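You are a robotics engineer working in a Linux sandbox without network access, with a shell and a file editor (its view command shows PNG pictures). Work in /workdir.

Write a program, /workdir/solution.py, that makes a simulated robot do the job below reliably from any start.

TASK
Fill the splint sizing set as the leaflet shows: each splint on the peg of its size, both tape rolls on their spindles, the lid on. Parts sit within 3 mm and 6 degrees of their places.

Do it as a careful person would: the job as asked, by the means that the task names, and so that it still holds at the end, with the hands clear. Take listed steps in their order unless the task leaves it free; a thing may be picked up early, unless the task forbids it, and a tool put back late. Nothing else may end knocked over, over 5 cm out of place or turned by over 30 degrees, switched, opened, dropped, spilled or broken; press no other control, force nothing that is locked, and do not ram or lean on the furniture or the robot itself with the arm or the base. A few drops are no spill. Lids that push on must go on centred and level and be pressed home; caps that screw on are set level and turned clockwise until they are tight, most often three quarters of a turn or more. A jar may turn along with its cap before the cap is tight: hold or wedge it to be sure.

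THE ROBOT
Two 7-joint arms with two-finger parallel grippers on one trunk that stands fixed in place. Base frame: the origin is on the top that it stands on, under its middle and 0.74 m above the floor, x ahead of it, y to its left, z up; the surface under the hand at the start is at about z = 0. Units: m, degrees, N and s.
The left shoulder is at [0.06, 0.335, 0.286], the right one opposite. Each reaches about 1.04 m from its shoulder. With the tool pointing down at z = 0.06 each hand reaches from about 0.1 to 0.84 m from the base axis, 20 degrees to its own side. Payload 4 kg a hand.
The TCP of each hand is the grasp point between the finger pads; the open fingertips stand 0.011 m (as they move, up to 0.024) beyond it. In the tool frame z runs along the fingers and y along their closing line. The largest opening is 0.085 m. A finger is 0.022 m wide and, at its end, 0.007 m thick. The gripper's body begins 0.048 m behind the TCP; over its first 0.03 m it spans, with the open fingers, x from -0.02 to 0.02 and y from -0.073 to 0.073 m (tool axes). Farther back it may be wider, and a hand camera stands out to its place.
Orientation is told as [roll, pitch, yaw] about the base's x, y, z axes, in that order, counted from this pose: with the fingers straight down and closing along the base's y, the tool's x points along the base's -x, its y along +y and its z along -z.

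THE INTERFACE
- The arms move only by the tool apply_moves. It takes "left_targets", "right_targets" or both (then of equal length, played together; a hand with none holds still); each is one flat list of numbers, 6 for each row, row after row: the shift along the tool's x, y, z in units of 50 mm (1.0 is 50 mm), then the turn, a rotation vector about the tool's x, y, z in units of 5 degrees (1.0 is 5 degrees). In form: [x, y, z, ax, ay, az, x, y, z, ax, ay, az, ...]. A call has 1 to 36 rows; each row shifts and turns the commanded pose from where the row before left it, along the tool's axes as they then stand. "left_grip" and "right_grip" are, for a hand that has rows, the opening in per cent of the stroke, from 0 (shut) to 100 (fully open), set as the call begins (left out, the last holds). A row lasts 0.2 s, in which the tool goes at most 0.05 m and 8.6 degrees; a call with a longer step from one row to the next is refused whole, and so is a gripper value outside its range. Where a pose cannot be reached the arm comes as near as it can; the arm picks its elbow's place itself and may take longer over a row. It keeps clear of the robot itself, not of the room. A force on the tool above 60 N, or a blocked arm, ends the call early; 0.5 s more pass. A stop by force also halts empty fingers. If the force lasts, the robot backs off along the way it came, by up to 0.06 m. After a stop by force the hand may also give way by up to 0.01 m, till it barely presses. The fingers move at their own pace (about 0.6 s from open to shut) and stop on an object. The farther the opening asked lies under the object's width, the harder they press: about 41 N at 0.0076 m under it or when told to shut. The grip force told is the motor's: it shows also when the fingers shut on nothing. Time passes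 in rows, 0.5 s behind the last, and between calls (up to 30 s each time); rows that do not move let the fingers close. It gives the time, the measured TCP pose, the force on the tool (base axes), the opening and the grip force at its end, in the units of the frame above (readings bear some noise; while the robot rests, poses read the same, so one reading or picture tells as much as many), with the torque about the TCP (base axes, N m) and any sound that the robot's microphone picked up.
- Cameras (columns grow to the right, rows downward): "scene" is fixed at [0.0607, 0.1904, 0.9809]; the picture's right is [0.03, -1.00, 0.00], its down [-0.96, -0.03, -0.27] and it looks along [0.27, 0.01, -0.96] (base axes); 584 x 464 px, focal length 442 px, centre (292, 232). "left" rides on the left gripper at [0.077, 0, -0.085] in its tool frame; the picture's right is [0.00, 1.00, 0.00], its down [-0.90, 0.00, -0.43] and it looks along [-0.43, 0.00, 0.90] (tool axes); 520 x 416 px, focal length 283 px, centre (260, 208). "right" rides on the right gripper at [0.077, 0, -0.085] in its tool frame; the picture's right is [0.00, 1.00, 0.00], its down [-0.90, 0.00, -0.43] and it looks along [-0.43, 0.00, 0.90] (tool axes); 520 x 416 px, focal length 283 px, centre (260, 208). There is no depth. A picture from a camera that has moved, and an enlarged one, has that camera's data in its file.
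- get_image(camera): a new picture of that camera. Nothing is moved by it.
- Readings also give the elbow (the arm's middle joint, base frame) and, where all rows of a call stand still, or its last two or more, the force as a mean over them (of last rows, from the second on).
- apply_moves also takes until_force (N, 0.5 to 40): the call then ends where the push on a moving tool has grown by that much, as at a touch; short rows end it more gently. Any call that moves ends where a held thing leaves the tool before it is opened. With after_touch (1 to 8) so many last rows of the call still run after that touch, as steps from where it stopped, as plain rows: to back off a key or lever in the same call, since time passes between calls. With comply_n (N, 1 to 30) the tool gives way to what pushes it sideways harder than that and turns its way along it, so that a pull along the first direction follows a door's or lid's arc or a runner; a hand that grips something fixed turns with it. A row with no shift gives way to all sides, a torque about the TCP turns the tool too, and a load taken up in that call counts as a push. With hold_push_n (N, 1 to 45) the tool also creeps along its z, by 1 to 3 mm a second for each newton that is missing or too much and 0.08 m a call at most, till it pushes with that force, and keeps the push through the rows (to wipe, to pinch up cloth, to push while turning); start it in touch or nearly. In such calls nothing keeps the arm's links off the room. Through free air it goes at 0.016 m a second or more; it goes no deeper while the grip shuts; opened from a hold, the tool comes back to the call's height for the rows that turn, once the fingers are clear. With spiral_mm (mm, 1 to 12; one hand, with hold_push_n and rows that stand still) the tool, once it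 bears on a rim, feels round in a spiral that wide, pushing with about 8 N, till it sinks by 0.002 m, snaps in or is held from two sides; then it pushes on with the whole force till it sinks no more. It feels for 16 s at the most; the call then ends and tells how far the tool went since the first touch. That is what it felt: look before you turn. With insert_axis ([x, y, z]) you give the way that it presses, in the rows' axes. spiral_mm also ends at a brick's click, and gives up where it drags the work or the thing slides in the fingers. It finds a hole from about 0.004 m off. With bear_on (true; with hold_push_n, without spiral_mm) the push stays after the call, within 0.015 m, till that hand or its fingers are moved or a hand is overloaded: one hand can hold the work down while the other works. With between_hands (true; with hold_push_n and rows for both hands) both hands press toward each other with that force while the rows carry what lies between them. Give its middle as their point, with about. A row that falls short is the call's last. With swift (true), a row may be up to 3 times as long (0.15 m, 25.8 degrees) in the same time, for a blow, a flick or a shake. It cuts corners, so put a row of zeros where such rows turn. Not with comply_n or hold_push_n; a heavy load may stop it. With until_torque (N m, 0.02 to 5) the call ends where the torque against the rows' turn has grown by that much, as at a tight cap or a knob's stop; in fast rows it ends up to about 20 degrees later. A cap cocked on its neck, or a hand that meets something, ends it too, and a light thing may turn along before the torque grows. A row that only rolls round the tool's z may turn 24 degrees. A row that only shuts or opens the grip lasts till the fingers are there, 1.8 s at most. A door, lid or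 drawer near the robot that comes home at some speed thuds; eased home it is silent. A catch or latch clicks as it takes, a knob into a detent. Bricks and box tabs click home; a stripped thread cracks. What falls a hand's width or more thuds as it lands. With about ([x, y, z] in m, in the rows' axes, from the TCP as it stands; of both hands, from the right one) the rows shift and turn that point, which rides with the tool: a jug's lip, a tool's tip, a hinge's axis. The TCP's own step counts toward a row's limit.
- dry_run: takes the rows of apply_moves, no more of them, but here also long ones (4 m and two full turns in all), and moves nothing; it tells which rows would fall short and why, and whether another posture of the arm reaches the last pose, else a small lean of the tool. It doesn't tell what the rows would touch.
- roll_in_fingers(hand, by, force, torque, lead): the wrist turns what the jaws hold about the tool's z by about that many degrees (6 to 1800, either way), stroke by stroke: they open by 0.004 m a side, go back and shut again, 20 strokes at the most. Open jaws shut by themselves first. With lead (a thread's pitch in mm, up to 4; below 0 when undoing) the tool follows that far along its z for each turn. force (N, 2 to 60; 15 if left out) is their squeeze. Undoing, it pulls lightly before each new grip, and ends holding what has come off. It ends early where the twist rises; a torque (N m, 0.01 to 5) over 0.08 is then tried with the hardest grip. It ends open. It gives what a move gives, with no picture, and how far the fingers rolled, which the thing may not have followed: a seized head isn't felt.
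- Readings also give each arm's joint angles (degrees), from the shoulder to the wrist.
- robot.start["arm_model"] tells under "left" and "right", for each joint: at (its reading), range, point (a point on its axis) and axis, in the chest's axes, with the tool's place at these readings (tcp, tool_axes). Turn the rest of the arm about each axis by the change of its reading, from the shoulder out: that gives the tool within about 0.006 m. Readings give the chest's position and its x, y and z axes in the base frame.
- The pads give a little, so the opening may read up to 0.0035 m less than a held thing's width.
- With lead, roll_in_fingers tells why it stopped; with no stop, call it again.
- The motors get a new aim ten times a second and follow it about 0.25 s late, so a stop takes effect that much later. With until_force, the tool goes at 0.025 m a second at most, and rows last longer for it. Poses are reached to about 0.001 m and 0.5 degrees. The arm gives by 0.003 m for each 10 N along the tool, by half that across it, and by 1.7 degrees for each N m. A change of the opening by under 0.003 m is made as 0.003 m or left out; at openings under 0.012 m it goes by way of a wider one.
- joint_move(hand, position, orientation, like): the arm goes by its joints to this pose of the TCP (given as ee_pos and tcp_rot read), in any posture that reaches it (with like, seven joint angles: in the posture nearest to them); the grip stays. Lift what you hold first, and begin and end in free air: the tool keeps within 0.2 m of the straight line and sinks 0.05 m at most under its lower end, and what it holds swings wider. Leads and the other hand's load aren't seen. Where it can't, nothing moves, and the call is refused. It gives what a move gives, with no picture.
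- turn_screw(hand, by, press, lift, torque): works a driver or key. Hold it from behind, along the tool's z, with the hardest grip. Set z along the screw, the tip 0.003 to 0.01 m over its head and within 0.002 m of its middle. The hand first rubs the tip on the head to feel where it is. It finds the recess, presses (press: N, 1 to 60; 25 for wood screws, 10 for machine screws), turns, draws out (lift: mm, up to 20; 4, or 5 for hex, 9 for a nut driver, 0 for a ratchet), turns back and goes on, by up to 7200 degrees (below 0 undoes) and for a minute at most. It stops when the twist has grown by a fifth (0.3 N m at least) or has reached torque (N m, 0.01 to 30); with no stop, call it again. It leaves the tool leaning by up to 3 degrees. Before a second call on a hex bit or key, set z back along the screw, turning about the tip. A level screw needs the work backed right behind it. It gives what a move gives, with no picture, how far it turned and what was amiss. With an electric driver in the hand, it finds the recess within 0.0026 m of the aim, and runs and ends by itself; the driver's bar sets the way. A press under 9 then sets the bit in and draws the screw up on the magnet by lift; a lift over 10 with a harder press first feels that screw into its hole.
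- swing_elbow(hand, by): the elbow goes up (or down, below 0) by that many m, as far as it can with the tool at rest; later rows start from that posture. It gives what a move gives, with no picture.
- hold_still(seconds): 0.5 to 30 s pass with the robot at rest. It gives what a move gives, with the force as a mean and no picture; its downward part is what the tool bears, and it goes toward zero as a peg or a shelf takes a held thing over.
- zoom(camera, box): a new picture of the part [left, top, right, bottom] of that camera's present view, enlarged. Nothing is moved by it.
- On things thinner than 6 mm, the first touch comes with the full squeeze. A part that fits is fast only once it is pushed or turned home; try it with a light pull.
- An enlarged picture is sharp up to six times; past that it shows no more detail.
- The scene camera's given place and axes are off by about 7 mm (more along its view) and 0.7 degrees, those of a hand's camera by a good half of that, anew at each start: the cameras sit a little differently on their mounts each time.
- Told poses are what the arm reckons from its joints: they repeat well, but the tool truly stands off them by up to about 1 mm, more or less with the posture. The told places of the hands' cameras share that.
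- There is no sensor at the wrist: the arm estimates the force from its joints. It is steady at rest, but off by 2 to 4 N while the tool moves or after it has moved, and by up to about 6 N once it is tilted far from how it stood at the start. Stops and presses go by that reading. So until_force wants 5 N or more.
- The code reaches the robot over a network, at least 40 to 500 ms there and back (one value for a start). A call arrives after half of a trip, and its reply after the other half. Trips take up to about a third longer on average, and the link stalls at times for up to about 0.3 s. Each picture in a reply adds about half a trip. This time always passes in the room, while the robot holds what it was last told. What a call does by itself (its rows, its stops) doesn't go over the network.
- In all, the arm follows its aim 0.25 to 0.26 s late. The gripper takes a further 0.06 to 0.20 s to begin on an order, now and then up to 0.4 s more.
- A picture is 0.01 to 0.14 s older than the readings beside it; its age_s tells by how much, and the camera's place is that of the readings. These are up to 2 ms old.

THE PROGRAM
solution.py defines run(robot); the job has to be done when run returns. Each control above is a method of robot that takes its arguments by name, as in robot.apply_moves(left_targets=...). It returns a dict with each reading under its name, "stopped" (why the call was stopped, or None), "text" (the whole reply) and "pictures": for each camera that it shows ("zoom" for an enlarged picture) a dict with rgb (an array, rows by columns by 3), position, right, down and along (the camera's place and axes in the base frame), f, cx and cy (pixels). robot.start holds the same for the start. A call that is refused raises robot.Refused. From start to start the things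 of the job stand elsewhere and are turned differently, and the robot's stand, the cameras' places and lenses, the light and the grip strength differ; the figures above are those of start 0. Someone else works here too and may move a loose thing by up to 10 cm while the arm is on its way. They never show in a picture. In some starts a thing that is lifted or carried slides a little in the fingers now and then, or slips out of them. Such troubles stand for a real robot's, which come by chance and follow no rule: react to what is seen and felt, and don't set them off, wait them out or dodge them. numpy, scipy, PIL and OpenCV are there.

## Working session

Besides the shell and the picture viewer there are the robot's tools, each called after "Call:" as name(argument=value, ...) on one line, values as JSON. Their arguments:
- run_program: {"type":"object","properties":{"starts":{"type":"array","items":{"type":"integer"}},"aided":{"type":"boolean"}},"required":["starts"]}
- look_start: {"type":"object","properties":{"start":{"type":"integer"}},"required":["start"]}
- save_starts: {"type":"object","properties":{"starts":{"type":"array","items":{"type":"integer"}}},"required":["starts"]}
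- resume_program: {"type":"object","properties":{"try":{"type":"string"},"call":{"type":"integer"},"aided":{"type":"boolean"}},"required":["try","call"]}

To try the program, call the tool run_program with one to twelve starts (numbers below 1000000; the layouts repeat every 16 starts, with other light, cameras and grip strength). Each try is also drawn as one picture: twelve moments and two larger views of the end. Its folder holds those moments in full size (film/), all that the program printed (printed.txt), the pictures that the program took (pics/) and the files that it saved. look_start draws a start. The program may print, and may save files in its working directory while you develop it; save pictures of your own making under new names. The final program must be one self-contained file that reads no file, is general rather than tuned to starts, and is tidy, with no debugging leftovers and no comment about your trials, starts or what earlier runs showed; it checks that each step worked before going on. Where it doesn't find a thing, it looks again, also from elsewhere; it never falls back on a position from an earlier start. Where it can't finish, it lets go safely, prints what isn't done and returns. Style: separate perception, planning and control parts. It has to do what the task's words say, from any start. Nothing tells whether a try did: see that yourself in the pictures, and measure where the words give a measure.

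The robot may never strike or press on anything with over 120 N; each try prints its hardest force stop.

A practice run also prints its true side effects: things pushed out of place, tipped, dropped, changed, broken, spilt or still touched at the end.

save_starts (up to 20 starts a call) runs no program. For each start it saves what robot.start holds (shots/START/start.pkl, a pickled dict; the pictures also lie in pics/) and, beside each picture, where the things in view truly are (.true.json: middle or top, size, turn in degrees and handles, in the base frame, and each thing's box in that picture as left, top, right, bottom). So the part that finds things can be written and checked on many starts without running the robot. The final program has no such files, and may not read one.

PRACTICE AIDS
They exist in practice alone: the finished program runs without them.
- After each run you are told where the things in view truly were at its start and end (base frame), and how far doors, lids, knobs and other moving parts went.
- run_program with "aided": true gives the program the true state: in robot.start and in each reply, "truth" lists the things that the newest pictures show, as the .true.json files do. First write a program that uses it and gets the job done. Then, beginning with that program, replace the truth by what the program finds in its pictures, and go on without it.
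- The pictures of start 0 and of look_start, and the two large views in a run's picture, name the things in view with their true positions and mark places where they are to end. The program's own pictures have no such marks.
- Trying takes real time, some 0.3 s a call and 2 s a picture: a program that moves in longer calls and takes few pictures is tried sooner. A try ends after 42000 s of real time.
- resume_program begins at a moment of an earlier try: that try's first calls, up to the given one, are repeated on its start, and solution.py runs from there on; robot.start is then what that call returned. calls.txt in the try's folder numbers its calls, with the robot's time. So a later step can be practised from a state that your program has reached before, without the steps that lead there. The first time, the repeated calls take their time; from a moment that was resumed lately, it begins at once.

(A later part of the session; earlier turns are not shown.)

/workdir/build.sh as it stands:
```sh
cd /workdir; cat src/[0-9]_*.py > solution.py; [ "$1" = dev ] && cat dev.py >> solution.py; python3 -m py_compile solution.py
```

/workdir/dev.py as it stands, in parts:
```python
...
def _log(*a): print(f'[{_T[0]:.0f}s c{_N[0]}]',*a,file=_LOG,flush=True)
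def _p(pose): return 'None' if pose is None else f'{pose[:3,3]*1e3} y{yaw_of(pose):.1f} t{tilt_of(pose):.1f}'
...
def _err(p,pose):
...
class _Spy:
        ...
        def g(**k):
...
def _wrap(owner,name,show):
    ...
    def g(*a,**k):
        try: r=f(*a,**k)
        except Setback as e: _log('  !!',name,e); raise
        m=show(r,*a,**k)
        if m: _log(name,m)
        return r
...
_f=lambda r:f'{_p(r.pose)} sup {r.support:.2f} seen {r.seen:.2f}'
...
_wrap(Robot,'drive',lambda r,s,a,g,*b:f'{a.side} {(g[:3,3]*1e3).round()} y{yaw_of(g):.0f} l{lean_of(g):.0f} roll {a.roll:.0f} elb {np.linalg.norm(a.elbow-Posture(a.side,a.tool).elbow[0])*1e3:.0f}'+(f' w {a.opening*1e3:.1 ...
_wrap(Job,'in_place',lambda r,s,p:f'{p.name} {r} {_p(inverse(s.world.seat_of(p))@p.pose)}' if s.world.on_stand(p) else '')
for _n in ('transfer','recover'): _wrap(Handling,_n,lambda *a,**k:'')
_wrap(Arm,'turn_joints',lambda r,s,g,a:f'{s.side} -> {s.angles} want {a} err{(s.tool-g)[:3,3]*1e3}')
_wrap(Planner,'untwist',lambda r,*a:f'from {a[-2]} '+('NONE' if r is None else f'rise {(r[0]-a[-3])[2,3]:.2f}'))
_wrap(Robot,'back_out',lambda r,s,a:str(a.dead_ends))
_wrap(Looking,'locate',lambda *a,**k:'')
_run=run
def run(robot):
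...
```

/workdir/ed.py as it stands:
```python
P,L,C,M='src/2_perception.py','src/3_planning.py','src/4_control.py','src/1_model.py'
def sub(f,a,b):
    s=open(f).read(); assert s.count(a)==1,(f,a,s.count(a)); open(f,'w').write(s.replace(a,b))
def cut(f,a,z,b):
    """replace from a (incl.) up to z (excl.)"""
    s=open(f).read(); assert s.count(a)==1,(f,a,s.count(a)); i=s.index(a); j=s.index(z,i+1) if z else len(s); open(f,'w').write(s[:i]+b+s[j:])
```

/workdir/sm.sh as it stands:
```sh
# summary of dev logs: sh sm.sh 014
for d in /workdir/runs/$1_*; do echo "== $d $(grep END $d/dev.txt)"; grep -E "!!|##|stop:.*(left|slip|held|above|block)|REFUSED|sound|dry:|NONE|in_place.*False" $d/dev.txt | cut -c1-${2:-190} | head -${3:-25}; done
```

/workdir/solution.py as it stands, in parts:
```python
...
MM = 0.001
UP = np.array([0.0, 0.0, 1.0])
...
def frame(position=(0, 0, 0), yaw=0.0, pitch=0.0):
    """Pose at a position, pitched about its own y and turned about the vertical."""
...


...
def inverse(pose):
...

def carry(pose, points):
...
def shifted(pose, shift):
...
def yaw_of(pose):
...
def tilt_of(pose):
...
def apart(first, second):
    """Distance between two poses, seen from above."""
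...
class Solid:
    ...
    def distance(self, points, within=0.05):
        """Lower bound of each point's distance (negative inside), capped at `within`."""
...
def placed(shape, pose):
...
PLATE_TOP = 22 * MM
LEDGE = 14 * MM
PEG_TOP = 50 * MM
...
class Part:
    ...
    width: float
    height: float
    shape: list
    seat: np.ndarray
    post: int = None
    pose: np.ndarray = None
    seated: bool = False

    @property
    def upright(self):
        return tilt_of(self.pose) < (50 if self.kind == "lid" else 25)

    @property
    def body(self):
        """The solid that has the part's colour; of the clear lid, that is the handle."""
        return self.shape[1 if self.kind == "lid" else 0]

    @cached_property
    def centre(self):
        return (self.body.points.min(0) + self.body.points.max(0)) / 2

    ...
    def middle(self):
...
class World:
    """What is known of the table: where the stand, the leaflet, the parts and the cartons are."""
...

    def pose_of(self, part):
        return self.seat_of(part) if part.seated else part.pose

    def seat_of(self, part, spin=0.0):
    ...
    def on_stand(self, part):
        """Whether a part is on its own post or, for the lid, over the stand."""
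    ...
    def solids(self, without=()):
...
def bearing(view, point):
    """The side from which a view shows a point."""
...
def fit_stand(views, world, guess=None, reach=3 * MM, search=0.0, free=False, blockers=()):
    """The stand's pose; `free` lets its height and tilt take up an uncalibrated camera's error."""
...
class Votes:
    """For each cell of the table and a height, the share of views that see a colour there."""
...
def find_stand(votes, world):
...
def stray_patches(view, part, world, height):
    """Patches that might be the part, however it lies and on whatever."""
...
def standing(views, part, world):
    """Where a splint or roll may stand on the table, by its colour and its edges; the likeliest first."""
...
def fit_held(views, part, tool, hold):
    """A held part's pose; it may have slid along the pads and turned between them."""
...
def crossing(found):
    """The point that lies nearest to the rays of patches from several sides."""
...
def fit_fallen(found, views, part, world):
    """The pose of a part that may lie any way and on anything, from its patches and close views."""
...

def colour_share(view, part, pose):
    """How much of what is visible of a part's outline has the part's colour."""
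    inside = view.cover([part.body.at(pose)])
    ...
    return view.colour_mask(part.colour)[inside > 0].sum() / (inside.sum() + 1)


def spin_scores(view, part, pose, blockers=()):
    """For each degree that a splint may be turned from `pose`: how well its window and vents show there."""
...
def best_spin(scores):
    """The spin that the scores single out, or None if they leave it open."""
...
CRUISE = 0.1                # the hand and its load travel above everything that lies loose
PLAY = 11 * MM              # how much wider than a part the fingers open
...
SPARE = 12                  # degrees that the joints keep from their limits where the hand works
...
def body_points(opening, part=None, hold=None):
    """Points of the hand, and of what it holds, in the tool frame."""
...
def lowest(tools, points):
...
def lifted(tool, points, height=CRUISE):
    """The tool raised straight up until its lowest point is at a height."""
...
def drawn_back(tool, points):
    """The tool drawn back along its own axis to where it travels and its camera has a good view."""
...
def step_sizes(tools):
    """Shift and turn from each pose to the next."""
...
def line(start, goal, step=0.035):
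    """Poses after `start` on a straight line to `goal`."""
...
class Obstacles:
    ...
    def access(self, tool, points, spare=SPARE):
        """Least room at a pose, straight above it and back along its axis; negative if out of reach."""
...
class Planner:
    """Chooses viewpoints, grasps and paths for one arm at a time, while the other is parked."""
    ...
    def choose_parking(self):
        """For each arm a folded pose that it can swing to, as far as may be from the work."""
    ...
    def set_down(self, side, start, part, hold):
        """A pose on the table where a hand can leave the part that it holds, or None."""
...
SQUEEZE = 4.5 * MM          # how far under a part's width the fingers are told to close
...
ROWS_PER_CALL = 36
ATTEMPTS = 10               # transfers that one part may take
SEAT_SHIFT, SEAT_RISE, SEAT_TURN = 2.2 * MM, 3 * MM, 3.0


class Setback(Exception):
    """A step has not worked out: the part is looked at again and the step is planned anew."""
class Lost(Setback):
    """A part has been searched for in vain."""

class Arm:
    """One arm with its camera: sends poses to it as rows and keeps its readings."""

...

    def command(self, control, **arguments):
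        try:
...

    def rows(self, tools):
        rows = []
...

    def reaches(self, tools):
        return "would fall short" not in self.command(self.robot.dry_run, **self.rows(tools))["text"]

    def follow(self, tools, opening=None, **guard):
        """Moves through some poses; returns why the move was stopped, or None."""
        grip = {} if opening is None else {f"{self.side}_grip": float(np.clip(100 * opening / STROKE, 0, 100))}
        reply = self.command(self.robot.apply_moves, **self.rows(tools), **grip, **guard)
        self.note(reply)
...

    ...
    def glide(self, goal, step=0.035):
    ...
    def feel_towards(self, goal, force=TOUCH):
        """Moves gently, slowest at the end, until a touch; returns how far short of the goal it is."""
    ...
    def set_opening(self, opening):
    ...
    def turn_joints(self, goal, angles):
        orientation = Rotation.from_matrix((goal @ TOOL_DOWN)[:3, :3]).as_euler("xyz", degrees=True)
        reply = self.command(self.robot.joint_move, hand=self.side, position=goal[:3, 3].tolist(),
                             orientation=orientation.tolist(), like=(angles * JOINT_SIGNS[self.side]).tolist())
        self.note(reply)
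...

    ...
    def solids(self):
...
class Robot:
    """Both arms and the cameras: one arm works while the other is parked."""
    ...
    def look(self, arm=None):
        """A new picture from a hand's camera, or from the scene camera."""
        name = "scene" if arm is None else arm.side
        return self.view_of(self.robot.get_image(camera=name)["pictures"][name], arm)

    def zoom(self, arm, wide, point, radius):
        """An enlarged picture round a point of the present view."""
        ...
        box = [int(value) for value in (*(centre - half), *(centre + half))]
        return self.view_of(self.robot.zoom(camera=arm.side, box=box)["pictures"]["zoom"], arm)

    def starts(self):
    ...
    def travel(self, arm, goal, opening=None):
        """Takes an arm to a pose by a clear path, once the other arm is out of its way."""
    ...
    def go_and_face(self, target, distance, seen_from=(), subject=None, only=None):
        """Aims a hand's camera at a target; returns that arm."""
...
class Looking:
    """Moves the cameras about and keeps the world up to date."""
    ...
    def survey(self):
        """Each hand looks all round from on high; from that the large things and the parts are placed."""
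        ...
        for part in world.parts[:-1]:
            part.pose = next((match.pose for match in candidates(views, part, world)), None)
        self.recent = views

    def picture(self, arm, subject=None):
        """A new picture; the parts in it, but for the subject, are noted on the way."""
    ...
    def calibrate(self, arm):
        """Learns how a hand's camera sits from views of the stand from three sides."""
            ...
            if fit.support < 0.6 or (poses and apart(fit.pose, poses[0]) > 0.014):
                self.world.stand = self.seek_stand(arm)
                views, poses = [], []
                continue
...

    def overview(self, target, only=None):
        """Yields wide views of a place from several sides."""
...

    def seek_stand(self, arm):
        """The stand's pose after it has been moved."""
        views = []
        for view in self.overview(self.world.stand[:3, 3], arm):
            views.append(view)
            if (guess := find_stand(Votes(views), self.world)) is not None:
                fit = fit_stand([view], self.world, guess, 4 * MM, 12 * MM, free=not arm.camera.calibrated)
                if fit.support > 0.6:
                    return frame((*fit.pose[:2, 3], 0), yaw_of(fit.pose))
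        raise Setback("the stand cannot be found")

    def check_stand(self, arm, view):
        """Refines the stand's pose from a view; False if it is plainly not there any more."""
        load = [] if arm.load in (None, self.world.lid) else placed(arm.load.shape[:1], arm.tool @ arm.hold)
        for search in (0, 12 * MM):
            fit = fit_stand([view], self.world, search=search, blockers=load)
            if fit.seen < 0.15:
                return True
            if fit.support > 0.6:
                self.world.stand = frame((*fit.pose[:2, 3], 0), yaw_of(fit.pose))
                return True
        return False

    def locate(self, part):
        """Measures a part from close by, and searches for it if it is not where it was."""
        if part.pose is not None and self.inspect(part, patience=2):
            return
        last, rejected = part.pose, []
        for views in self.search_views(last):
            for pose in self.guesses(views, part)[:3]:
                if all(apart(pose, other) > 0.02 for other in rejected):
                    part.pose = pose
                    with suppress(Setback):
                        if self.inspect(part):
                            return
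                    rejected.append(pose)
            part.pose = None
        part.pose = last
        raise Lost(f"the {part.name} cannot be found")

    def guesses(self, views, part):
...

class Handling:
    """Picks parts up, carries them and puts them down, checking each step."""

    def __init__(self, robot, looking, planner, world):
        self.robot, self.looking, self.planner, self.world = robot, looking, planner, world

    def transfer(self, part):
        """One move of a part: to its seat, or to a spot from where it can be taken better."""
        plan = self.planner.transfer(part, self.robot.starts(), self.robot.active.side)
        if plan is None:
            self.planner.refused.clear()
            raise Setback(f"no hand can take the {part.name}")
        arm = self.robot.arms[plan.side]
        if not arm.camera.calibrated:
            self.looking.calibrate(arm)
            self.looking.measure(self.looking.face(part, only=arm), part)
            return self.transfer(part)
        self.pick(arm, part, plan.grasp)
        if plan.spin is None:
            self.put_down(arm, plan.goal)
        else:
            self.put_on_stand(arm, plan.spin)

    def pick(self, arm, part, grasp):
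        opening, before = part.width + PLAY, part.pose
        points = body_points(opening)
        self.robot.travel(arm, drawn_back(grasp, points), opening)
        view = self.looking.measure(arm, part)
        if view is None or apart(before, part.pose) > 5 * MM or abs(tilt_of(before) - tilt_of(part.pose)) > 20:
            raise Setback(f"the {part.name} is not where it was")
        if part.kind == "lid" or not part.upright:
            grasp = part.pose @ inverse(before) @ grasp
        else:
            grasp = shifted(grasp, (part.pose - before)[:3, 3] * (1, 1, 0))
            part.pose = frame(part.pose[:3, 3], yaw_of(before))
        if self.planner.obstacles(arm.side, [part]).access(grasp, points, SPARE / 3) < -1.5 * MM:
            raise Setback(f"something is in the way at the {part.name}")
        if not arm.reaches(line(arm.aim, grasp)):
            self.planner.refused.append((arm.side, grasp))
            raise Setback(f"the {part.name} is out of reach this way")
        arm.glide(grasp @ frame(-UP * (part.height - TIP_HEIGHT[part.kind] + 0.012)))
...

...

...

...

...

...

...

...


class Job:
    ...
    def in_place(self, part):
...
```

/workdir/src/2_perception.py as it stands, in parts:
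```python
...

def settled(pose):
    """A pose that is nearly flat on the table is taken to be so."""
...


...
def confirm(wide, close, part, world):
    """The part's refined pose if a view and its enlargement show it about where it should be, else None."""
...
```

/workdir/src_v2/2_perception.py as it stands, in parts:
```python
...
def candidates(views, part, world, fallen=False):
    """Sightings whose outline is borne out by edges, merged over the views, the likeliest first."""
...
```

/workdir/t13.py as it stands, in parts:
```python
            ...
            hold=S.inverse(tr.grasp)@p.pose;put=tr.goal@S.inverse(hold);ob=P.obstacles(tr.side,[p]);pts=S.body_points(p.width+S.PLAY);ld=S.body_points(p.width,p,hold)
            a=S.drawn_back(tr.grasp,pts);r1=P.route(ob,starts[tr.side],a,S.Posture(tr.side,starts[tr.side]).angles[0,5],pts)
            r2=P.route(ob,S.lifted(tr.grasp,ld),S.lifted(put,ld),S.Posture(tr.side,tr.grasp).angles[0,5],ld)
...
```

```bash
cd /workdir; cat > e2.py <<'EOF'
from ed import *
cut(P,'def settled(pose):','def colour_share','''def settled(part, pose):
    """A part that seems nearly flat on the table is taken to be so."""
    flat = pose[2, 3] < 4 * MM and tilt_of(pose) < (3 if part.kind == "lid" else 12)
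    return frame((*pose[:2, 3], 0), yaw_of(pose)) if flat else pose


''')
sub(C,'''ATTEMPTS = 10               # transfers that one part may take
SEAT_SHIFT, SEAT_RISE, SEAT_TURN = 2.2 * MM, 3 * MM, 3.0
''','''ATTEMPTS = 12               # how often one part is gone to before the next one has its turn
''')
sub(C,'''class Arm:
''','''MISHAPS = (Setback, ArithmeticError, ValueError, RuntimeError, cv2.error)


def command(robot, control, **arguments):
    try:
        return getattr(robot, control)(**arguments)
    except robot.Refused as refusal:
        raise Setback(f"the robot refused a call ({refusal})") from None


class Arm:
''')
cut(C,'    def command(self, control','    def rows(','')
sub(C,'self.command(self.robot.dry_run, ','command(self.robot, "dry_run", ')
sub(C,'self.command(self.robot.apply_moves, ','command(self.robot, "apply_moves", ')
sub(C,'''self.command(self.robot.joint_move, hand=self.side, position=goal[:3, 3].tolist(),
                             orientation''','''command(self.robot, "joint_move", hand=self.side, position=goal[:3, 3].tolist(),
                        orientation''')
sub(C,'self.robot.get_image(camera=name)','command(self.robot, "get_image", camera=name)')
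sub(C,'self.robot.zoom(camera=arm.side, box=box)','command(self.robot, "zoom", camera=arm.side, box=box)')
sub(C,'candidates(views, part, world)), None)','standing(views, part, world)), None)')
cut(C,'    def seek_stand(self, arm):','class Handling:','''    def seek_stand(self, arm):
        """Finds the stand again after it has been moved, and with it what sits on it."""
        world, views = self.world, []
        riders = [part for part in world.parts if part.pose is not None and world.on_stand(part)]
        for view in self.overview(world.stand[:3, 3], arm):
            views.append(view)
            if (guess := find_stand(Votes(views), world)) is not None:
                fit = fit_stand([view], world, guess, 4 * MM, 12 * MM, free=not arm.camera.calibrated)
                if fit.support > 0.6:
                    before, world.stand = world.stand, frame((*fit.pose[:2, 3], 0), yaw_of(fit.pose))
                    for part in riders:
                        part.pose = world.stand @ inverse(before) @ part.pose
                    return
        raise Setback("the stand cannot be found")

    def check_stand(self, arm, view):
        """Refines the stand's pose from a view; it is a setback if the stand is plainly not there any more."""
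        world = self.world
        load = [] if arm.load in (None, world.lid) else placed(arm.load.shape[:1], arm.tool @ arm.hold)
        supports = []
        for search in (0, 12 * MM):
            fit = fit_stand([view], world, search=search, blockers=load)
            if fit.seen < 0.15:
                return
            if fit.support > 0.6:
                world.stand = frame((*fit.pose[:2, 3], 0), yaw_of(fit.pose))
                return
            supports.append(fit.support)
        if supports[0] < 0.4:
            world.stand_moved = True
            raise Setback("the stand is not where it was")

    def locate(self, part, doubtful=False):
        """Measures a part from close by, and searches for it if it is not where it was."""
        if part.pose is not None:
            if doubtful:
                self.examine(part)
            if self.inspect(part, patience=2):
                return
        last, rejected = part.pose, []
        try:
            for views in self.search_views(last):
                for pose in self.guesses(views, part, last):
                    if all(apart(pose, other) > 0.02 for other in rejected):
                        part.pose = pose
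                        with suppress(Setback):
                            if self.inspect(part) or (self.examine(part) and self.inspect(part)):
                                last = part.pose
                                return
                        rejected.append(pose)
                part.pose = None
        finally:
            part.pose = last
        raise Lost(f"the {part.name} cannot be found")

    def guesses(self, views, part, last):
        """Where a lost part may be: standing somewhere, on its seat, or wherever its colour shows."""
        world = self.world
        poses = [match.pose for match in standing(views, part, world)[:2]]
        if last is not None and apart(last, world.seat_of(part)) < 0.04:
            poses.append(world.seat_of(part))
        centre = (world.stand if last is None else last)[:3, 3]
        points = [patch.point for view in views for patch in stray_patches(view, part, world, part.centre[2])]
        points.sort(key=lambda point: np.linalg.norm(point - centre))
        return poses + [frame(point * (1, 1, 0)) for point in points[:2] if np.linalg.norm(point - centre) < 0.6]

    def search_views(self, last):
        """Yields fresh sets of views, first of where a part was last, then of the table round it."""
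        yield self.recent[-1:]
        centre = (self.world.stand if last is None else last)[:3, 3] * (1, 1, 0)
        targets = [centre]
        for spot in sorted(self.world.bare, key=lambda spot: np.linalg.norm(spot - centre)):
            if len(targets) < 7 and all(np.linalg.norm(spot - other) > 0.28 for other in targets):
                targets.append(spot)
        for target in targets:
            with suppress(Setback):
                for view in itertools.islice(self.overview(target), 3 if target is centre else 2):
                    yield [view]
            yield [self.robot.look()]

    def inspect(self, part, patience=1):
        """Looks at a part from close by, from more sides if its window does not show. False if it is not there."""
        seen_from, scores, arm, hits, misses = [], np.zeros(360), self.robot.active, 0, 0
        while hits + misses < 5 and misses < hits + patience:
            try:
                if seen_from or not self.faces(arm, part):
                    arm = self.face(part, seen_from)
            except Setback:
                if hits:
                    break
                raise
            before, view = part.pose, self.measure(arm, part)
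            seen_from.append(bearing(self.recent[-1], part.middle))
            if view is None:
                misses += 1
                continue
            hits += 1
            if part.kind != "splint" or not part.upright:
                return True
            if apart(before, part.pose) > 4 * MM:
                scores[:] = 0
            scores += spin_scores(view, part, self.world)
            if (yaw := best_spin(scores)) is not None:
                part.pose = part.pose @ frame(yaw=yaw - part.yaw)
                return True
        return hits > misses

    def examine(self, part):
        """Makes out a part that may lie any way, from close views of several sides. False if it is not there."""
        world, found, views, seen_from = self.world, [], [], []
        while len(seen_from) < min(4, len(found) + 2):
            arm = self.face(part, seen_from)
            wide = self.picture(arm, part)
            seen_from.append(bearing(wide, part.middle))
            patch = min(stray_patches(wide, part, world, part.middle[2]), default=None,
                        key=lambda patch: patch.misses(part.middle))
            if patch is None or patch.misses(part.middle) > 0.06:
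                continue
            found.append(patch)
            views.append(self.robot.zoom(arm, wide, patch.point, 0.06))
            part.pose = shifted(part.pose, crossing(found) - part.middle)
            if len(found) > 1 and (fit := fit_fallen(found, views, part, world)).support > 0.6:
                part.pose = settled(part, fit.pose)
                return True
        return False

    def review(self):
        """Looks over the filled stand from its front; what does not look right counts as not seated."""
        world = self.world
        behind = yaw_of(world.stand) + np.array([50, 130])
        arm = self.face_point(carry(world.stand, UP * PEG_TOP), 0.26, behind)
        wide = self.picture(arm)
        self.check_stand(arm, wide)
        for part in world.parts[:-1]:
            part.pose = world.seat_of(part)
            close = self.robot.zoom(arm, wide, part.middle, 0.04)
            if (pose := confirm(wide, close, part, world)) is not None:
                part.pose = pose
                if part.kind == "splint" and (yaw := best_spin(spin_scores(close, part, world))) is not None:
                    part.pose = pose @ frame(yaw=yaw - part.yaw)
            part.seated = pose is not None and world.in_place(part)
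        world.reviewed = True

    def face(self, part, seen_from=(), only=None):
        return self.face_point(part.middle, 0.28 if part.kind == "lid" else 0.24, seen_from, part, only)

    def face_point(self, target, distance, seen_from, subject=None, only=None):
        """Aims a calibrated camera at a point; returns its arm."""
        arm = self.robot.go_and_face(target, distance, seen_from, subject, only)
        if not arm.camera.calibrated:
            self.calibrate(arm)
            self.robot.go_and_face(target, distance, seen_from, subject, arm)
        return arm

    @staticmethod
    def faces(arm, part):
        """Whether a hand's camera has a part close in front of it already."""
        x, y, z = carry(inverse(arm.tool), part.middle)
        return arm.camera.calibrated and np.hypot(x, y) < 0.02 and 0.06 < z < 0.2

    def measure(self, arm, part):
        """Updates a part's pose from where the hand is; returns the close view, or None if it is not there."""
        world, wide = self.world, self.picture(arm, part)
        if world.on_stand(part):
            self.check_stand(arm, wide)
        last, guesses = part.pose, [part.pose]
        nearest = min((match.pose for match in standing([wide], part, world)), default=None,
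                      key=lambda pose: apart(pose, last))
        if nearest is not None and apart(nearest, last) < 0.15:
            guesses.insert(0 if part.on_table else 1, nearest)
        for part.pose in guesses:
            close = self.robot.zoom(arm, wide, part.middle, 0.055 if part.kind == "lid" else 0.045)
            if (pose := confirm(wide, close, part, world)) is not None:
                part.pose = pose
                return close
        part.pose = last
        return None


''')
sub(C,'''                self.world.stand = self.seek_stand(arm)
''','''                self.seek_stand(arm)
''')
cut(C,'class Handling:',None,'''class Handling:
    """Picks parts up, carries them and puts them down, checking each step."""

    def __init__(self, robot, looking, planner, world):
        self.robot, self.looking, self.planner, self.world = robot, looking, planner, world

    def transfer(self, part, aside=False):
        """One move of a part: to its seat, or to a spot from where it can be taken better."""
        plan = self.planner.transfer(part, self.robot.starts(), self.robot.active.side, aside)
        if plan is None:
            self.planner.refused.clear()
            raise Setback(f"no hand can take the {part.name}")
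        arm = self.robot.arms[plan.side]
        if not arm.camera.calibrated:
            self.looking.measure(self.looking.face(part, only=arm), part)
            return self.transfer(part, aside)
        self.pick(arm, part, plan.grasp)
        if plan.spin is None:
            self.put_down(arm, plan.goal)
        else:
            self.put_on_stand(arm, plan.spin)

    def pick(self, arm, part, grasp):
        opening, before = part.width + PLAY, part.pose
        points = body_points(opening)
        self.robot.travel(arm, drawn_back(grasp, points), opening)
        view = self.looking.measure(arm, part)
        (length,), (angle,) = step_sizes(np.array([before, part.pose]))
        if view is None or length > 6 * MM or angle > 10:
            raise Setback(f"the {part.name} is not where it was")
        grasp = part.pose @ inverse(before) @ grasp
        if self.planner.obstacles(arm.side, [part]).access(grasp, points, SPARE / 3) < -1.5 * MM:
            raise Setback(f"something is in the way at the {part.name}")
        if not arm.reaches(line(arm.aim, grasp)):
            self.planner.refused.append((arm.side, grasp))
            raise Setback(f"the {part.name} is out of reach this way")
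        arm.glide(grasp @ frame(-UP * 0.07))
        if arm.feel_towards(grasp) > 3 * MM:
            raise Setback(f"the fingers met something at the {part.name}")
        self.grip(arm, part)
        arm.glide(shifted(arm.aim, UP * 0.035), 8 * MM)
        arm.glide(lifted(arm.aim, body_points(part.width, part, arm.hold)))

    def grip(self, arm, part):
        arm.set_opening(part.width - SQUEEZE)
        arm.load, arm.hold, arm.sighted = part, inverse(arm.tool) @ part.pose, None
        arm.hold[1, 3] = 0.0
        if not arm.gripping or arm.opening > part.width + 3 * MM:
            arm.load = None
            arm.set_opening(part.width + PLAY)
            raise Setback(f"the fingers have missed the {part.name}")
        self.world.reviewed &= part.kind == "lid"
        self.check_hold(arm, self.robot.look(arm))

    def check_hold(self, arm, wide):
        """Sees whether the held part has slid in the fingers since the last look, and allows for that."""
        part = arm.load
        if not arm.gripping:
            raise Setback(f"the {part.name} has slipped out")
        close = self.robot.zoom(arm, wide, arm.tool[:3, 3] + 8 * MM * arm.tool[:3, 2], 0.045)
        fit = fit_held([close], part, arm.tool, arm.hold)
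        if fit.support < 0.6:
            return
        now, first = inverse(arm.tool) @ fit.pose, arm.sighted is None
        before = arm.hold if first else arm.sighted
        (length,), (angle,) = step_sizes(np.array([before @ frame(part.centre), now @ frame(part.centre)]))
        noise = 2.5 if first else 1.0 if part.kind == "splint" else 0.0
        if length > noise * MM or angle > 1.2 * noise:
            arm.hold, arm.sighted = now @ inverse(before) @ arm.hold, now
        elif first:
            arm.sighted = now

    def hover(self, arm, goal):
        """Carries the held part over a goal; returns the picture taken there."""
        part = arm.load
        self.robot.travel(arm, lifted(goal @ inverse(arm.hold), body_points(part.width, part, arm.hold)))
        view = self.looking.picture(arm, part)
        self.check_hold(arm, view)
        return view

    def room_at(self, arm, goal):
        """Whether the hand can leave the held part at a goal and open there."""
        obstacles, points = self.planner.obstacles(arm.side, [arm.load]), body_points(arm.load.width + PLAY)
        return obstacles.access(goal @ inverse(arm.hold), points, SPARE / 3) > -2 * MM

    def put_on_stand(self, arm, spin):
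        part, world = arm.load, self.world
        clear, play = (0.085 - LEDGE, 3 * MM) if part.kind == "lid" else (PEG_TOP - PLATE_TOP + 6 * MM, 8 * MM)
        for _ in range(4):
            if not self.room_at(arm, world.seat_of(part, spin)):
                break
            self.looking.check_stand(arm, self.hover(arm, world.seat_of(part, spin)))
            goal = world.seat_of(part, spin)
            if apart(goal @ inverse(arm.hold), arm.aim) < 5 * MM:
                if self.lower(arm, goal, clear) < play:
                    return self.let_go(arm, goal)
                arm.glide(lifted(arm.aim, body_points(part.width, part, arm.hold)), 0.015)
        raise Setback(f"the {part.name} does not go on")

    def put_down(self, arm, goal):
        part = arm.load
        self.hover(arm, goal)
        taken = min(solid.distance(carry(goal, part.shape[0].points)).min() for solid in self.world.solids([part]))
        if taken < 0 or not self.room_at(arm, goal) or self.lower(arm, goal, 0.06) > 6 * MM:
            raise Setback(f"something lies where the {part.name} was to go")
        self.let_go(arm, goal)

    @staticmethod
    def lower(arm, goal, clear):
        """Lowers the held part until it rests; returns how far above its goal that is."""
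        tool, beyond = goal @ inverse(arm.hold), 2 * MM
        arm.glide(shifted(tool, UP * (arm.aim - tool)[2, 3]))
        arm.glide(shifted(tool, UP * clear), 0.02)
        return arm.feel_towards(shifted(tool, -UP * beyond)) - beyond

    @staticmethod
    def let_go(arm, pose):
        part, arm.load = arm.load, None
        part.pose = pose
        arm.set_opening(part.width + PLAY)
        arm.glide(drawn_back(arm.aim, body_points(part.width + PLAY)), 0.02)

    def recover(self):
        """After a setback: the hand comes up, and what it still holds goes down on a free spot."""
        arm = self.robot.active
        if (part := arm.load) is not None:
            part.pose = arm.tool @ arm.hold
            if not arm.gripping:
                part.pose, arm.load = frame(part.pose[:3, 3] * (1, 1, 0), part.yaw), None
                self.world.reviewed = False
        points = body_points(arm.opening, arm.load, arm.hold)
        if lowest(arm.aim, points) < CRUISE - 5 * MM:
            arm.follow(line(arm.aim, lifted(arm.aim, points), 0.015))
        if arm.load is not None:
            if (goal := self.planner.set_down(arm.side, arm.aim, part, arm.hold)) is None:
                raise Setback(f"there is no room to put the {part.name} down")
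            self.put_down(arm, goal)

    def stand_down(self):
        """Ends with empty hands that touch nothing; as a last resort the load is lowered where it is."""
        for _ in range(3):
            with suppress(*MISHAPS):
                return self.recover()
        arm = self.robot.active
        if arm.load is not None:
            with suppress(*MISHAPS):
                points = body_points(arm.opening, arm.load, arm.hold)
                arm.feel_towards(shifted(arm.aim, -UP * lowest(arm.aim, points)))
                self.let_go(arm, arm.tool @ arm.hold)


class Job:
    """The steps of the leaflet, each repeated until the pictures show that it is done."""

    def __init__(self, robot):
        self.world = World()
        self.planner = Planner(self.world)
        self.robot = Robot(robot, self.planner)
        self.looking = Looking(self.robot, self.world)
        self.handling = Handling(self.robot, self.looking, self.planner, self.world)

    def run(self):
        self.looking.survey()
        self.planner.choose_parking()
        for _ in range(4):
            for part in self.world.parts:
                self.work_on(part)

    def work_on(self, part):
        """Goes to a part again and again until it is seen in its place, or has had its turn."""
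        world, setbacks = self.world, 0
        self.planner.refused.clear()
        for _ in range(ATTEMPTS):
            if part.seated or (part is world.lid and not world.filled):
                return
            try:
                self.advance(part, doubtful=setbacks % 3 == 2)
            except MISHAPS as mishap:
                print(f"{part.name}: {mishap}")
                setbacks += 1
                if isinstance(mishap, Lost):
                    return

    def advance(self, part, doubtful):
        """Looks at a part and, if it is not in its place, makes the next move with it."""
        world = self.world
        self.handling.recover()
        if world.stand_moved:
            self.looking.seek_stand(self.robot.active)
            world.stand_moved = False
        self.looking.locate(part, doubtful)
        part.seated = world.in_place(part)
        if part.seated:
            return
        if part is world.lid and not world.reviewed:
            if not part.on_table:
                return self.handling.transfer(part, aside=True)
            self.looking.review()
        if part is not world.lid or world.filled:
            self.handling.transfer(part)


def run(robot):
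    job = Job(robot)
    try:
        job.run()
    except MISHAPS as mishap:
        print(f"Stopped: {mishap}")
    job.handling.stand_down()
    left = [part.name for part in job.world.parts if not part.seated]
    print("Not done: " + ", ".join(left) if left else "The set is filled and closed.")
''')
sub(M,'''    def pose_of(self, part):''','''    @property
    def filled(self):
        return all(part.seated for part in self.parts[:-1])

    def pose_of(self, part):''')
sub('dev.py',"_wrap(Job,'in_place',lambda r,s,p:f'{p.name} {r} {_p(inverse(s.world.seat_of(p))@p.pose)}' if s.world.on_stand(p) else '')","_wrap(World,'in_place',lambda r,s,p:f'{p.name} {r} {_p(inverse(s.seat_of(p))@p.pose)}' if s.on_stand(p) else '')\n_wrap(_G,'fit_fallen',lambda r,f,v,p,w:p.colour+' '+_f(r)+_err(p,r.pose))\n_wrap(Looking,'examine',lambda r,s,p:f'{p.colour} {r}')\n_wrap(Looking,'guesses',lambda r,*a:str([(g[:2,3]*1e3).round() for g in r]))\n_wrap(Looking,'review',lambda r,s:'#R flagged '+str([p.colour for p in s.world.parts[:-1] if not p.seated]))\n_wrap(Job,'advance',lambda *a,**k:'')")
sub('dev.py',"for _n in ('transfer','recover'): _wrap(Handling,_n,lambda *a,**k:'')\n","")
sub('dev.py',"_wrap(Looking,'locate',lambda *a,**k:'')\n","")
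sub('dev.py',"        except Setback as e: _log('  !!',name,e); raise\n","        except Setback as e: _log('  !!',name,e) if name=='advance' else _log('  ~',name,e); raise\n        except Exception as e:\n            import traceback; _log('  !!ERR',traceback.format_exc()); raise\n")
sub('sm.sh','"!!|##|','"!!|##|#R|')
EOF
python3 e2.py; sh build.sh dev; python3 -m pyflakes solution.py 2>&1 | head; sh build.sh; python3 -c "import solution"
```

```text
python3.13: No module named pyflakes
```

```bash
cd /workdir; python3 - <<'EOF'
from ed import *
sub(C,'''        view = self.looking.picture(arm, part)
        self.check_hold(arm, view)
''','''        part.pose = arm.tool @ arm.hold
        view = self.looking.picture(arm, part)
        self.check_hold(arm, view)
''')
EOF
sh build.sh; sed -i 's/\.angles\[0,5\]/.angles[0,6]/g' t13.py; timeout 500 python3 t13.py 0 3 7 2>&1 | cut -c1-400; sh build.sh dev
```

```text
0 park [[0.06, 0.63], [0.36, -0.28]] | bla L-16 g12,6 | gre L0 g12,6 | blu R0 g12,5 | pur R8 g8,7 | red R16 g10,7 | ora R0 g12,7 | yel R-8 g12,7 | whi L0 g12,8 | tap L0 g9,6 | tap L-8 g8,6 | nav L0 g20,14 3.9s max 0.5
3 park [[0.36, 0.28], [0.11, -0.63]] | bla L0 g12,6 | gre R0 g6,7 | blu L0 g12,5 | pur L0 g12,7 | red L0 g12,7 | ora L0 g5,5 | yel L0 g12,6 | whi R-16 g12,1 | tap R0 g7,6 | tap L0 g8,6 | nav L0 g20,14 4.7s max 1.5
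7 park [[0.01, 0.63], [0.34, -0.23]] | bla L-8 g8,7 | gre L-8 g12,7 | blu L0 g12,8 | pur R-16 g12,3 | red L-8 g12,7 | ora R0 g12,7 | yel R-16 g5,7 | whi L0 g12,8 | tap L-24 g9,5 | tap R0 g9,6 | nav R0 g20,14 3.0s max 0.6
```

Call:
run_program(starts=[3,5,4,13], aided=true)

```text
start 3: the program crashed; ended at 1234 s after 1102 calls; force stops 0; side effects: none; picture: runs/015_start3/film.png
truly, at the start (base frame, m): sizing stand middle [0.214, -0.056, 0.025], turned -43.0 degrees; white mallet splint middle [0.05, 0.196, 0.02], turned 129.0 degrees; yellow mallet splint middle [0.328, -0.311, 0.021], turned 66.0 degrees; orange mallet splint middle [0.47, -0.062, 0.022], turned 30.0 degrees; red mallet splint middle [0.291, -0.225, 0.023], turned -70.0 degrees; purple mallet splint middle [0.373, -0.174, 0.024], turned 132.0 degrees; blue mallet splint middle [0.256, -0.269, 0.025], turned 119.0 degrees; green mallet splint middle [-0.012, 0.138, 0.026], turned 96.0 degrees; black mallet splint middle [0.039, -0.113, 0.027], turned -101.0 degrees; strapping tape roll middle [0.047, 0.101, 0.013], turned -106.0 degrees; strapping tape roll middle [0.176, -0.253, 0.013], turned -127.0 degrees; sizing set lid middle [0.332, 0.042, 0.047], turned -46.0 degrees; sizing set leaflet middle [0.5, 0.13, 0.133], turned -46.0 degrees
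truly, at the end (base frame, m): sizing stand middle [0.214, -0.056, 0.025], turned -43.0 degrees; white mallet splint middle [0.12, -0.007, 0.042], turned -45.0 degrees; yellow mallet splint middle [0.153, -0.038, 0.043], turned -43.0 degrees; orange mallet splint middle [0.188, -0.069, 0.044], turned -42.0 degrees; red mallet splint middle [0.222, -0.101, 0.045], turned -43.0 degrees; purple mallet splint middle [0.16, 0.035, 0.046], turned -42.0 degrees; blue mallet splint middle [0.193, 0.005, 0.047], turned -43.0 degrees; green mallet splint middle [0.227, -0.027, 0.048], turned -42.0 degrees; black mallet splint middle [0.039, -0.113, 0.027], turned -101.0 degrees; strapping tape roll middle [0.263, -0.14, 0.035], turned -130.0 degrees; strapping tape roll middle [0.302, -0.098, 0.035], turned -97.0 degrees; sizing set lid middle [0.332, 0.042, 0.047], turned -46.0 degrees; sizing set leaflet middle [0.5, 0.13, 0.133], turned -46.0 degrees
black splint (size 8): the black splint (size 8) is not where it was
black splint (size 8): the black splint (size 8) is not where it was
black splint (size 8): the black splint (size 8) is not where it was
black splint (size 8): the black splint (size 8) is not where it was
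black splint (size 8): the black splint (size 8) is not where it was
black splint (size 8): the black splint (size 8) is not where it was
black splint (size 8): the black splint (size 8) is not where it was
black splint (size 8): the black splint (size 8) is not where it was
black splint (size 8): the black splint (size 8) is not where it was
black splint (size 8): the black splint (size 8) is not where it was
black splint (size 8): the black splint (size 8) is not where it was
black splint (size 8): the black splint (size 8) is not where it was
red splint (size 4): the fingers have missed the red splint (size 4)
red splint (size 4): the red splint (size 4) is not where it was
black splint (size 8): the black splint (size 8) is not where it was
black splint (size 8): the black splint (size 8) is not where it was
black splint (size 8): the black splint (size 8) is not where it was
black splint (size 8): the black splint (size 8) is not where it was
black splint (size 8): the black splint (size 8) is not where it was
black splint (size 8): the black splint (size 8) is not where it was
black splint (size 8): the black splint (size 8) is not where it was
black splint (size 8): the black splint (size 8) is not where it was
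black splint (size 8): the black splint (size 8) is not where it was
black splint (size 8): the black splint (size 8) is not where it was
black splint (size 8): the black splint (size 8) is not where it was
black splint (size 8): the black splint (size 8) is not where it was
black splint (size 8): the black splint (size 8) is not where it was
black splint (size 8): the black splint (size 8) is not where it was
black splint (size 8): the black splint (size 8) is not where it was
black splint (size 8): the black splint (size 8) is not where it was
too many calls

start 5: the program ran to its end; ended at 1345 s after 988 calls; force stops 0; side effects: none; picture: runs/015_start5/film.png
truly, at the start (base frame, m): sizing stand middle [0.37, 0.218, 0.025], turned -135.0 degrees; white mallet splint middle [0.655, 0.236, 0.02], turned -147.0 degrees; yellow mallet splint middle [0.219, 0.078, 0.021], turned 2.0 degrees; orange mallet splint middle [0.347, 0.007, 0.022], turned -93.0 degrees; red mallet splint middle [0.508, 0.36, 0.023], turned 1.0 degrees; purple mallet splint middle [0.068, 0.056, 0.024], turned -103.0 degrees; blue mallet splint middle [0.308, 0.327, 0.025], turned 27.0 degrees; green mallet splint middle [0.516, 0.451, 0.026], turned 53.0 degrees; black mallet splint middle [0.355, 0.528, 0.027], turned 33.0 degrees; strapping tape roll middle [0.586, 0.287, 0.013], turned 125.0 degrees; strapping tape roll middle [0.221, 0.236, 0.013], turned -56.0 degrees; sizing set lid middle [0.492, 0.125, 0.047], turned -133.0 degrees; sizing set leaflet middle [0.618, -0.012, 0.133], turned -137.0 degrees
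truly, at the end (base frame, m): sizing stand middle [0.37, 0.218, 0.025], turned -136.0 degrees; white mallet splint middle [0.423, 0.309, 0.042], turned -135.0 degrees; yellow mallet splint middle [0.391, 0.278, 0.043], turned -136.0 degrees; orange mallet splint middle [0.357, 0.245, 0.044], turned -136.0 degrees; red mallet splint middle [0.325, 0.213, 0.045], turned -136.0 degrees; purple mallet splint middle [0.464, 0.268, 0.046], turned -135.0 degrees; blue mallet splint middle [0.281, 0.421, 0.025], turned 2.0 degrees; green mallet splint middle [0.398, 0.203, 0.048], turned -135.0 degrees; black mallet splint middle [0.365, 0.171, 0.049], turned -138.0 degrees; strapping tape roll middle [0.283, 0.174, 0.035], turned 50.0 degrees; strapping tape roll middle [0.324, 0.133, 0.035], turned -83.0 degrees; sizing set lid middle [0.492, 0.125, 0.047], turned -133.0 degrees; set sleeves carton middle [0.237, -0.414, 0.06], turned -133.0 degrees
black splint (size 8): the left arm was stopped (stopped in row 5 (left hand): the held thing left the tool; the commanded pose is now the measured one)
blue splint (size 6): the left arm was stopped (stopped in row 2 (left hand): the held thing left the tool; the commanded pose is now the measured one)
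blue splint (size 6): the blue splint (size 6) cannot be found
blue splint (size 6): the blue splint (size 6) cannot be found
blue splint (size 6): the blue splint (size 6) cannot be found
blue splint (size 6): the blue splint (size 6) cannot be found
Not done: blue splint (size 6), lid

start 4: the program ran to its end; ended at 641 s after 492 calls; force stops 0; side effects: none; picture: runs/015_start4/film.png
truly, at the start (base frame, m): sizing stand middle [0.355, 0.211, 0.025], turned -135.0 degrees; white mallet splint middle [0.512, 0.311, 0.02], turned 78.0 degrees; yellow mallet splint middle [0.251, 0.091, 0.021], turned 131.0 degrees; orange mallet splint middle [0.156, 0.032, 0.022], turned -22.0 degrees; red mallet splint middle [0.239, 0.41, 0.023], turned -121.0 degrees; purple mallet splint middle [0.21, 0.22, 0.024], turned -51.0 degrees; blue mallet splint middle [0.145, 0.181, 0.025], turned 170.0 degrees; green mallet splint middle [0.651, 0.237, 0.026], turned -98.0 degrees; black mallet splint middle [0.31, 0.388, 0.027], turned 7.0 degrees; strapping tape roll middle [0.463, 0.359, 0.013], turned -55.0 degrees; strapping tape roll middle [0.259, 0.332, 0.013], turned 179.0 degrees; sizing set lid middle [0.467, 0.099, 0.047], turned -135.0 degrees; sizing set leaflet middle [0.588, -0.04, 0.133], turned -133.0 degrees
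truly, at the end (base frame, m): sizing stand middle [0.355, 0.211, 0.025], turned -135.0 degrees; white mallet splint middle [0.407, 0.303, 0.042], turned -135.0 degrees; yellow mallet splint middle [0.375, 0.27, 0.043], turned -136.0 degrees; orange mallet splint middle [0.342, 0.238, 0.044], turned -135.0 degrees; red mallet splint middle [0.309, 0.205, 0.045], turned -134.0 degrees; purple mallet splint middle [0.448, 0.262, 0.046], turned -134.0 degrees; blue mallet splint middle [0.415, 0.229, 0.047], turned -136.0 degrees; green mallet splint middle [0.384, 0.197, 0.048], turned -135.0 degrees; black mallet splint middle [0.351, 0.164, 0.049], turned -134.0 degrees; strapping tape roll middle [0.31, 0.124, 0.035], turned -111.0 degrees; strapping tape roll middle [0.269, 0.165, 0.035], turned 140.0 degrees; sizing set lid middle [0.355, 0.212, 0.061], turned -135.0 degrees; sizing set leaflet middle [0.588, -0.04, 0.133], turned -133.0 degrees
The set is filled and closed.

start 13: the program ran to its end; ended at 517 s after 415 calls; force stops 0; side effects: none; picture: runs/015_start13/film.png
truly, at the start (base frame, m): sizing stand middle [0.335, 0.204, 0.025], turned -134.0 degrees; white mallet splint middle [0.52, 0.27, 0.02], turned 151.0 degrees; yellow mallet splint middle [0.119, 0.212, 0.021], turned -117.0 degrees; orange mallet splint middle [0.176, 0.285, 0.022], turned 43.0 degrees; red mallet splint middle [0.416, 0.395, 0.023], turned 95.0 degrees; purple mallet splint middle [0.2, 0.066, 0.024], turned -68.0 degrees; blue mallet splint middle [0.271, 0.349, 0.025], turned 67.0 degrees; green mallet splint middle [0.596, 0.242, 0.026], turned -146.0 degrees; black mallet splint middle [0.531, 0.536, 0.027], turned 3.0 degrees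; strapping tape roll middle [0.629, 0.332, 0.013], turned -31.0 degrees; strapping tape roll middle [0.156, -0.008, 0.013], turned 118.0 degrees; sizing set lid middle [0.459, 0.11, 0.047], turned -135.0 degrees; sizing set leaflet middle [0.595, -0.031, 0.133], turned -134.0 degrees
truly, at the end (base frame, m): sizing stand middle [0.335, 0.204, 0.025], turned -134.0 degrees; white mallet splint middle [0.386, 0.297, 0.042], turned -135.0 degrees; yellow mallet splint middle [0.354, 0.265, 0.043], turned -135.0 degrees; orange mallet splint middle [0.322, 0.232, 0.044], turned -134.0 degrees; red mallet splint middle [0.29, 0.199, 0.045], turned -134.0 degrees; purple mallet splint middle [0.428, 0.256, 0.046], turned -134.0 degrees; blue mallet splint middle [0.396, 0.223, 0.047], turned -134.0 degrees; green mallet splint middle [0.364, 0.19, 0.048], turned -135.0 degrees; black mallet splint middle [0.332, 0.158, 0.049], turned -134.0 degrees; strapping tape roll middle [0.291, 0.117, 0.035], turned -28.0 degrees; strapping tape roll middle [0.249, 0.158, 0.035], turned 109.0 degrees; sizing set lid middle [0.335, 0.205, 0.061], turned -135.0 degrees; sizing set leaflet middle [0.595, -0.031, 0.133], turned -134.0 degrees; set sleeves carton middle [0.237, -0.414, 0.06], turned -133.0 degrees
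The set is filled and closed.
```

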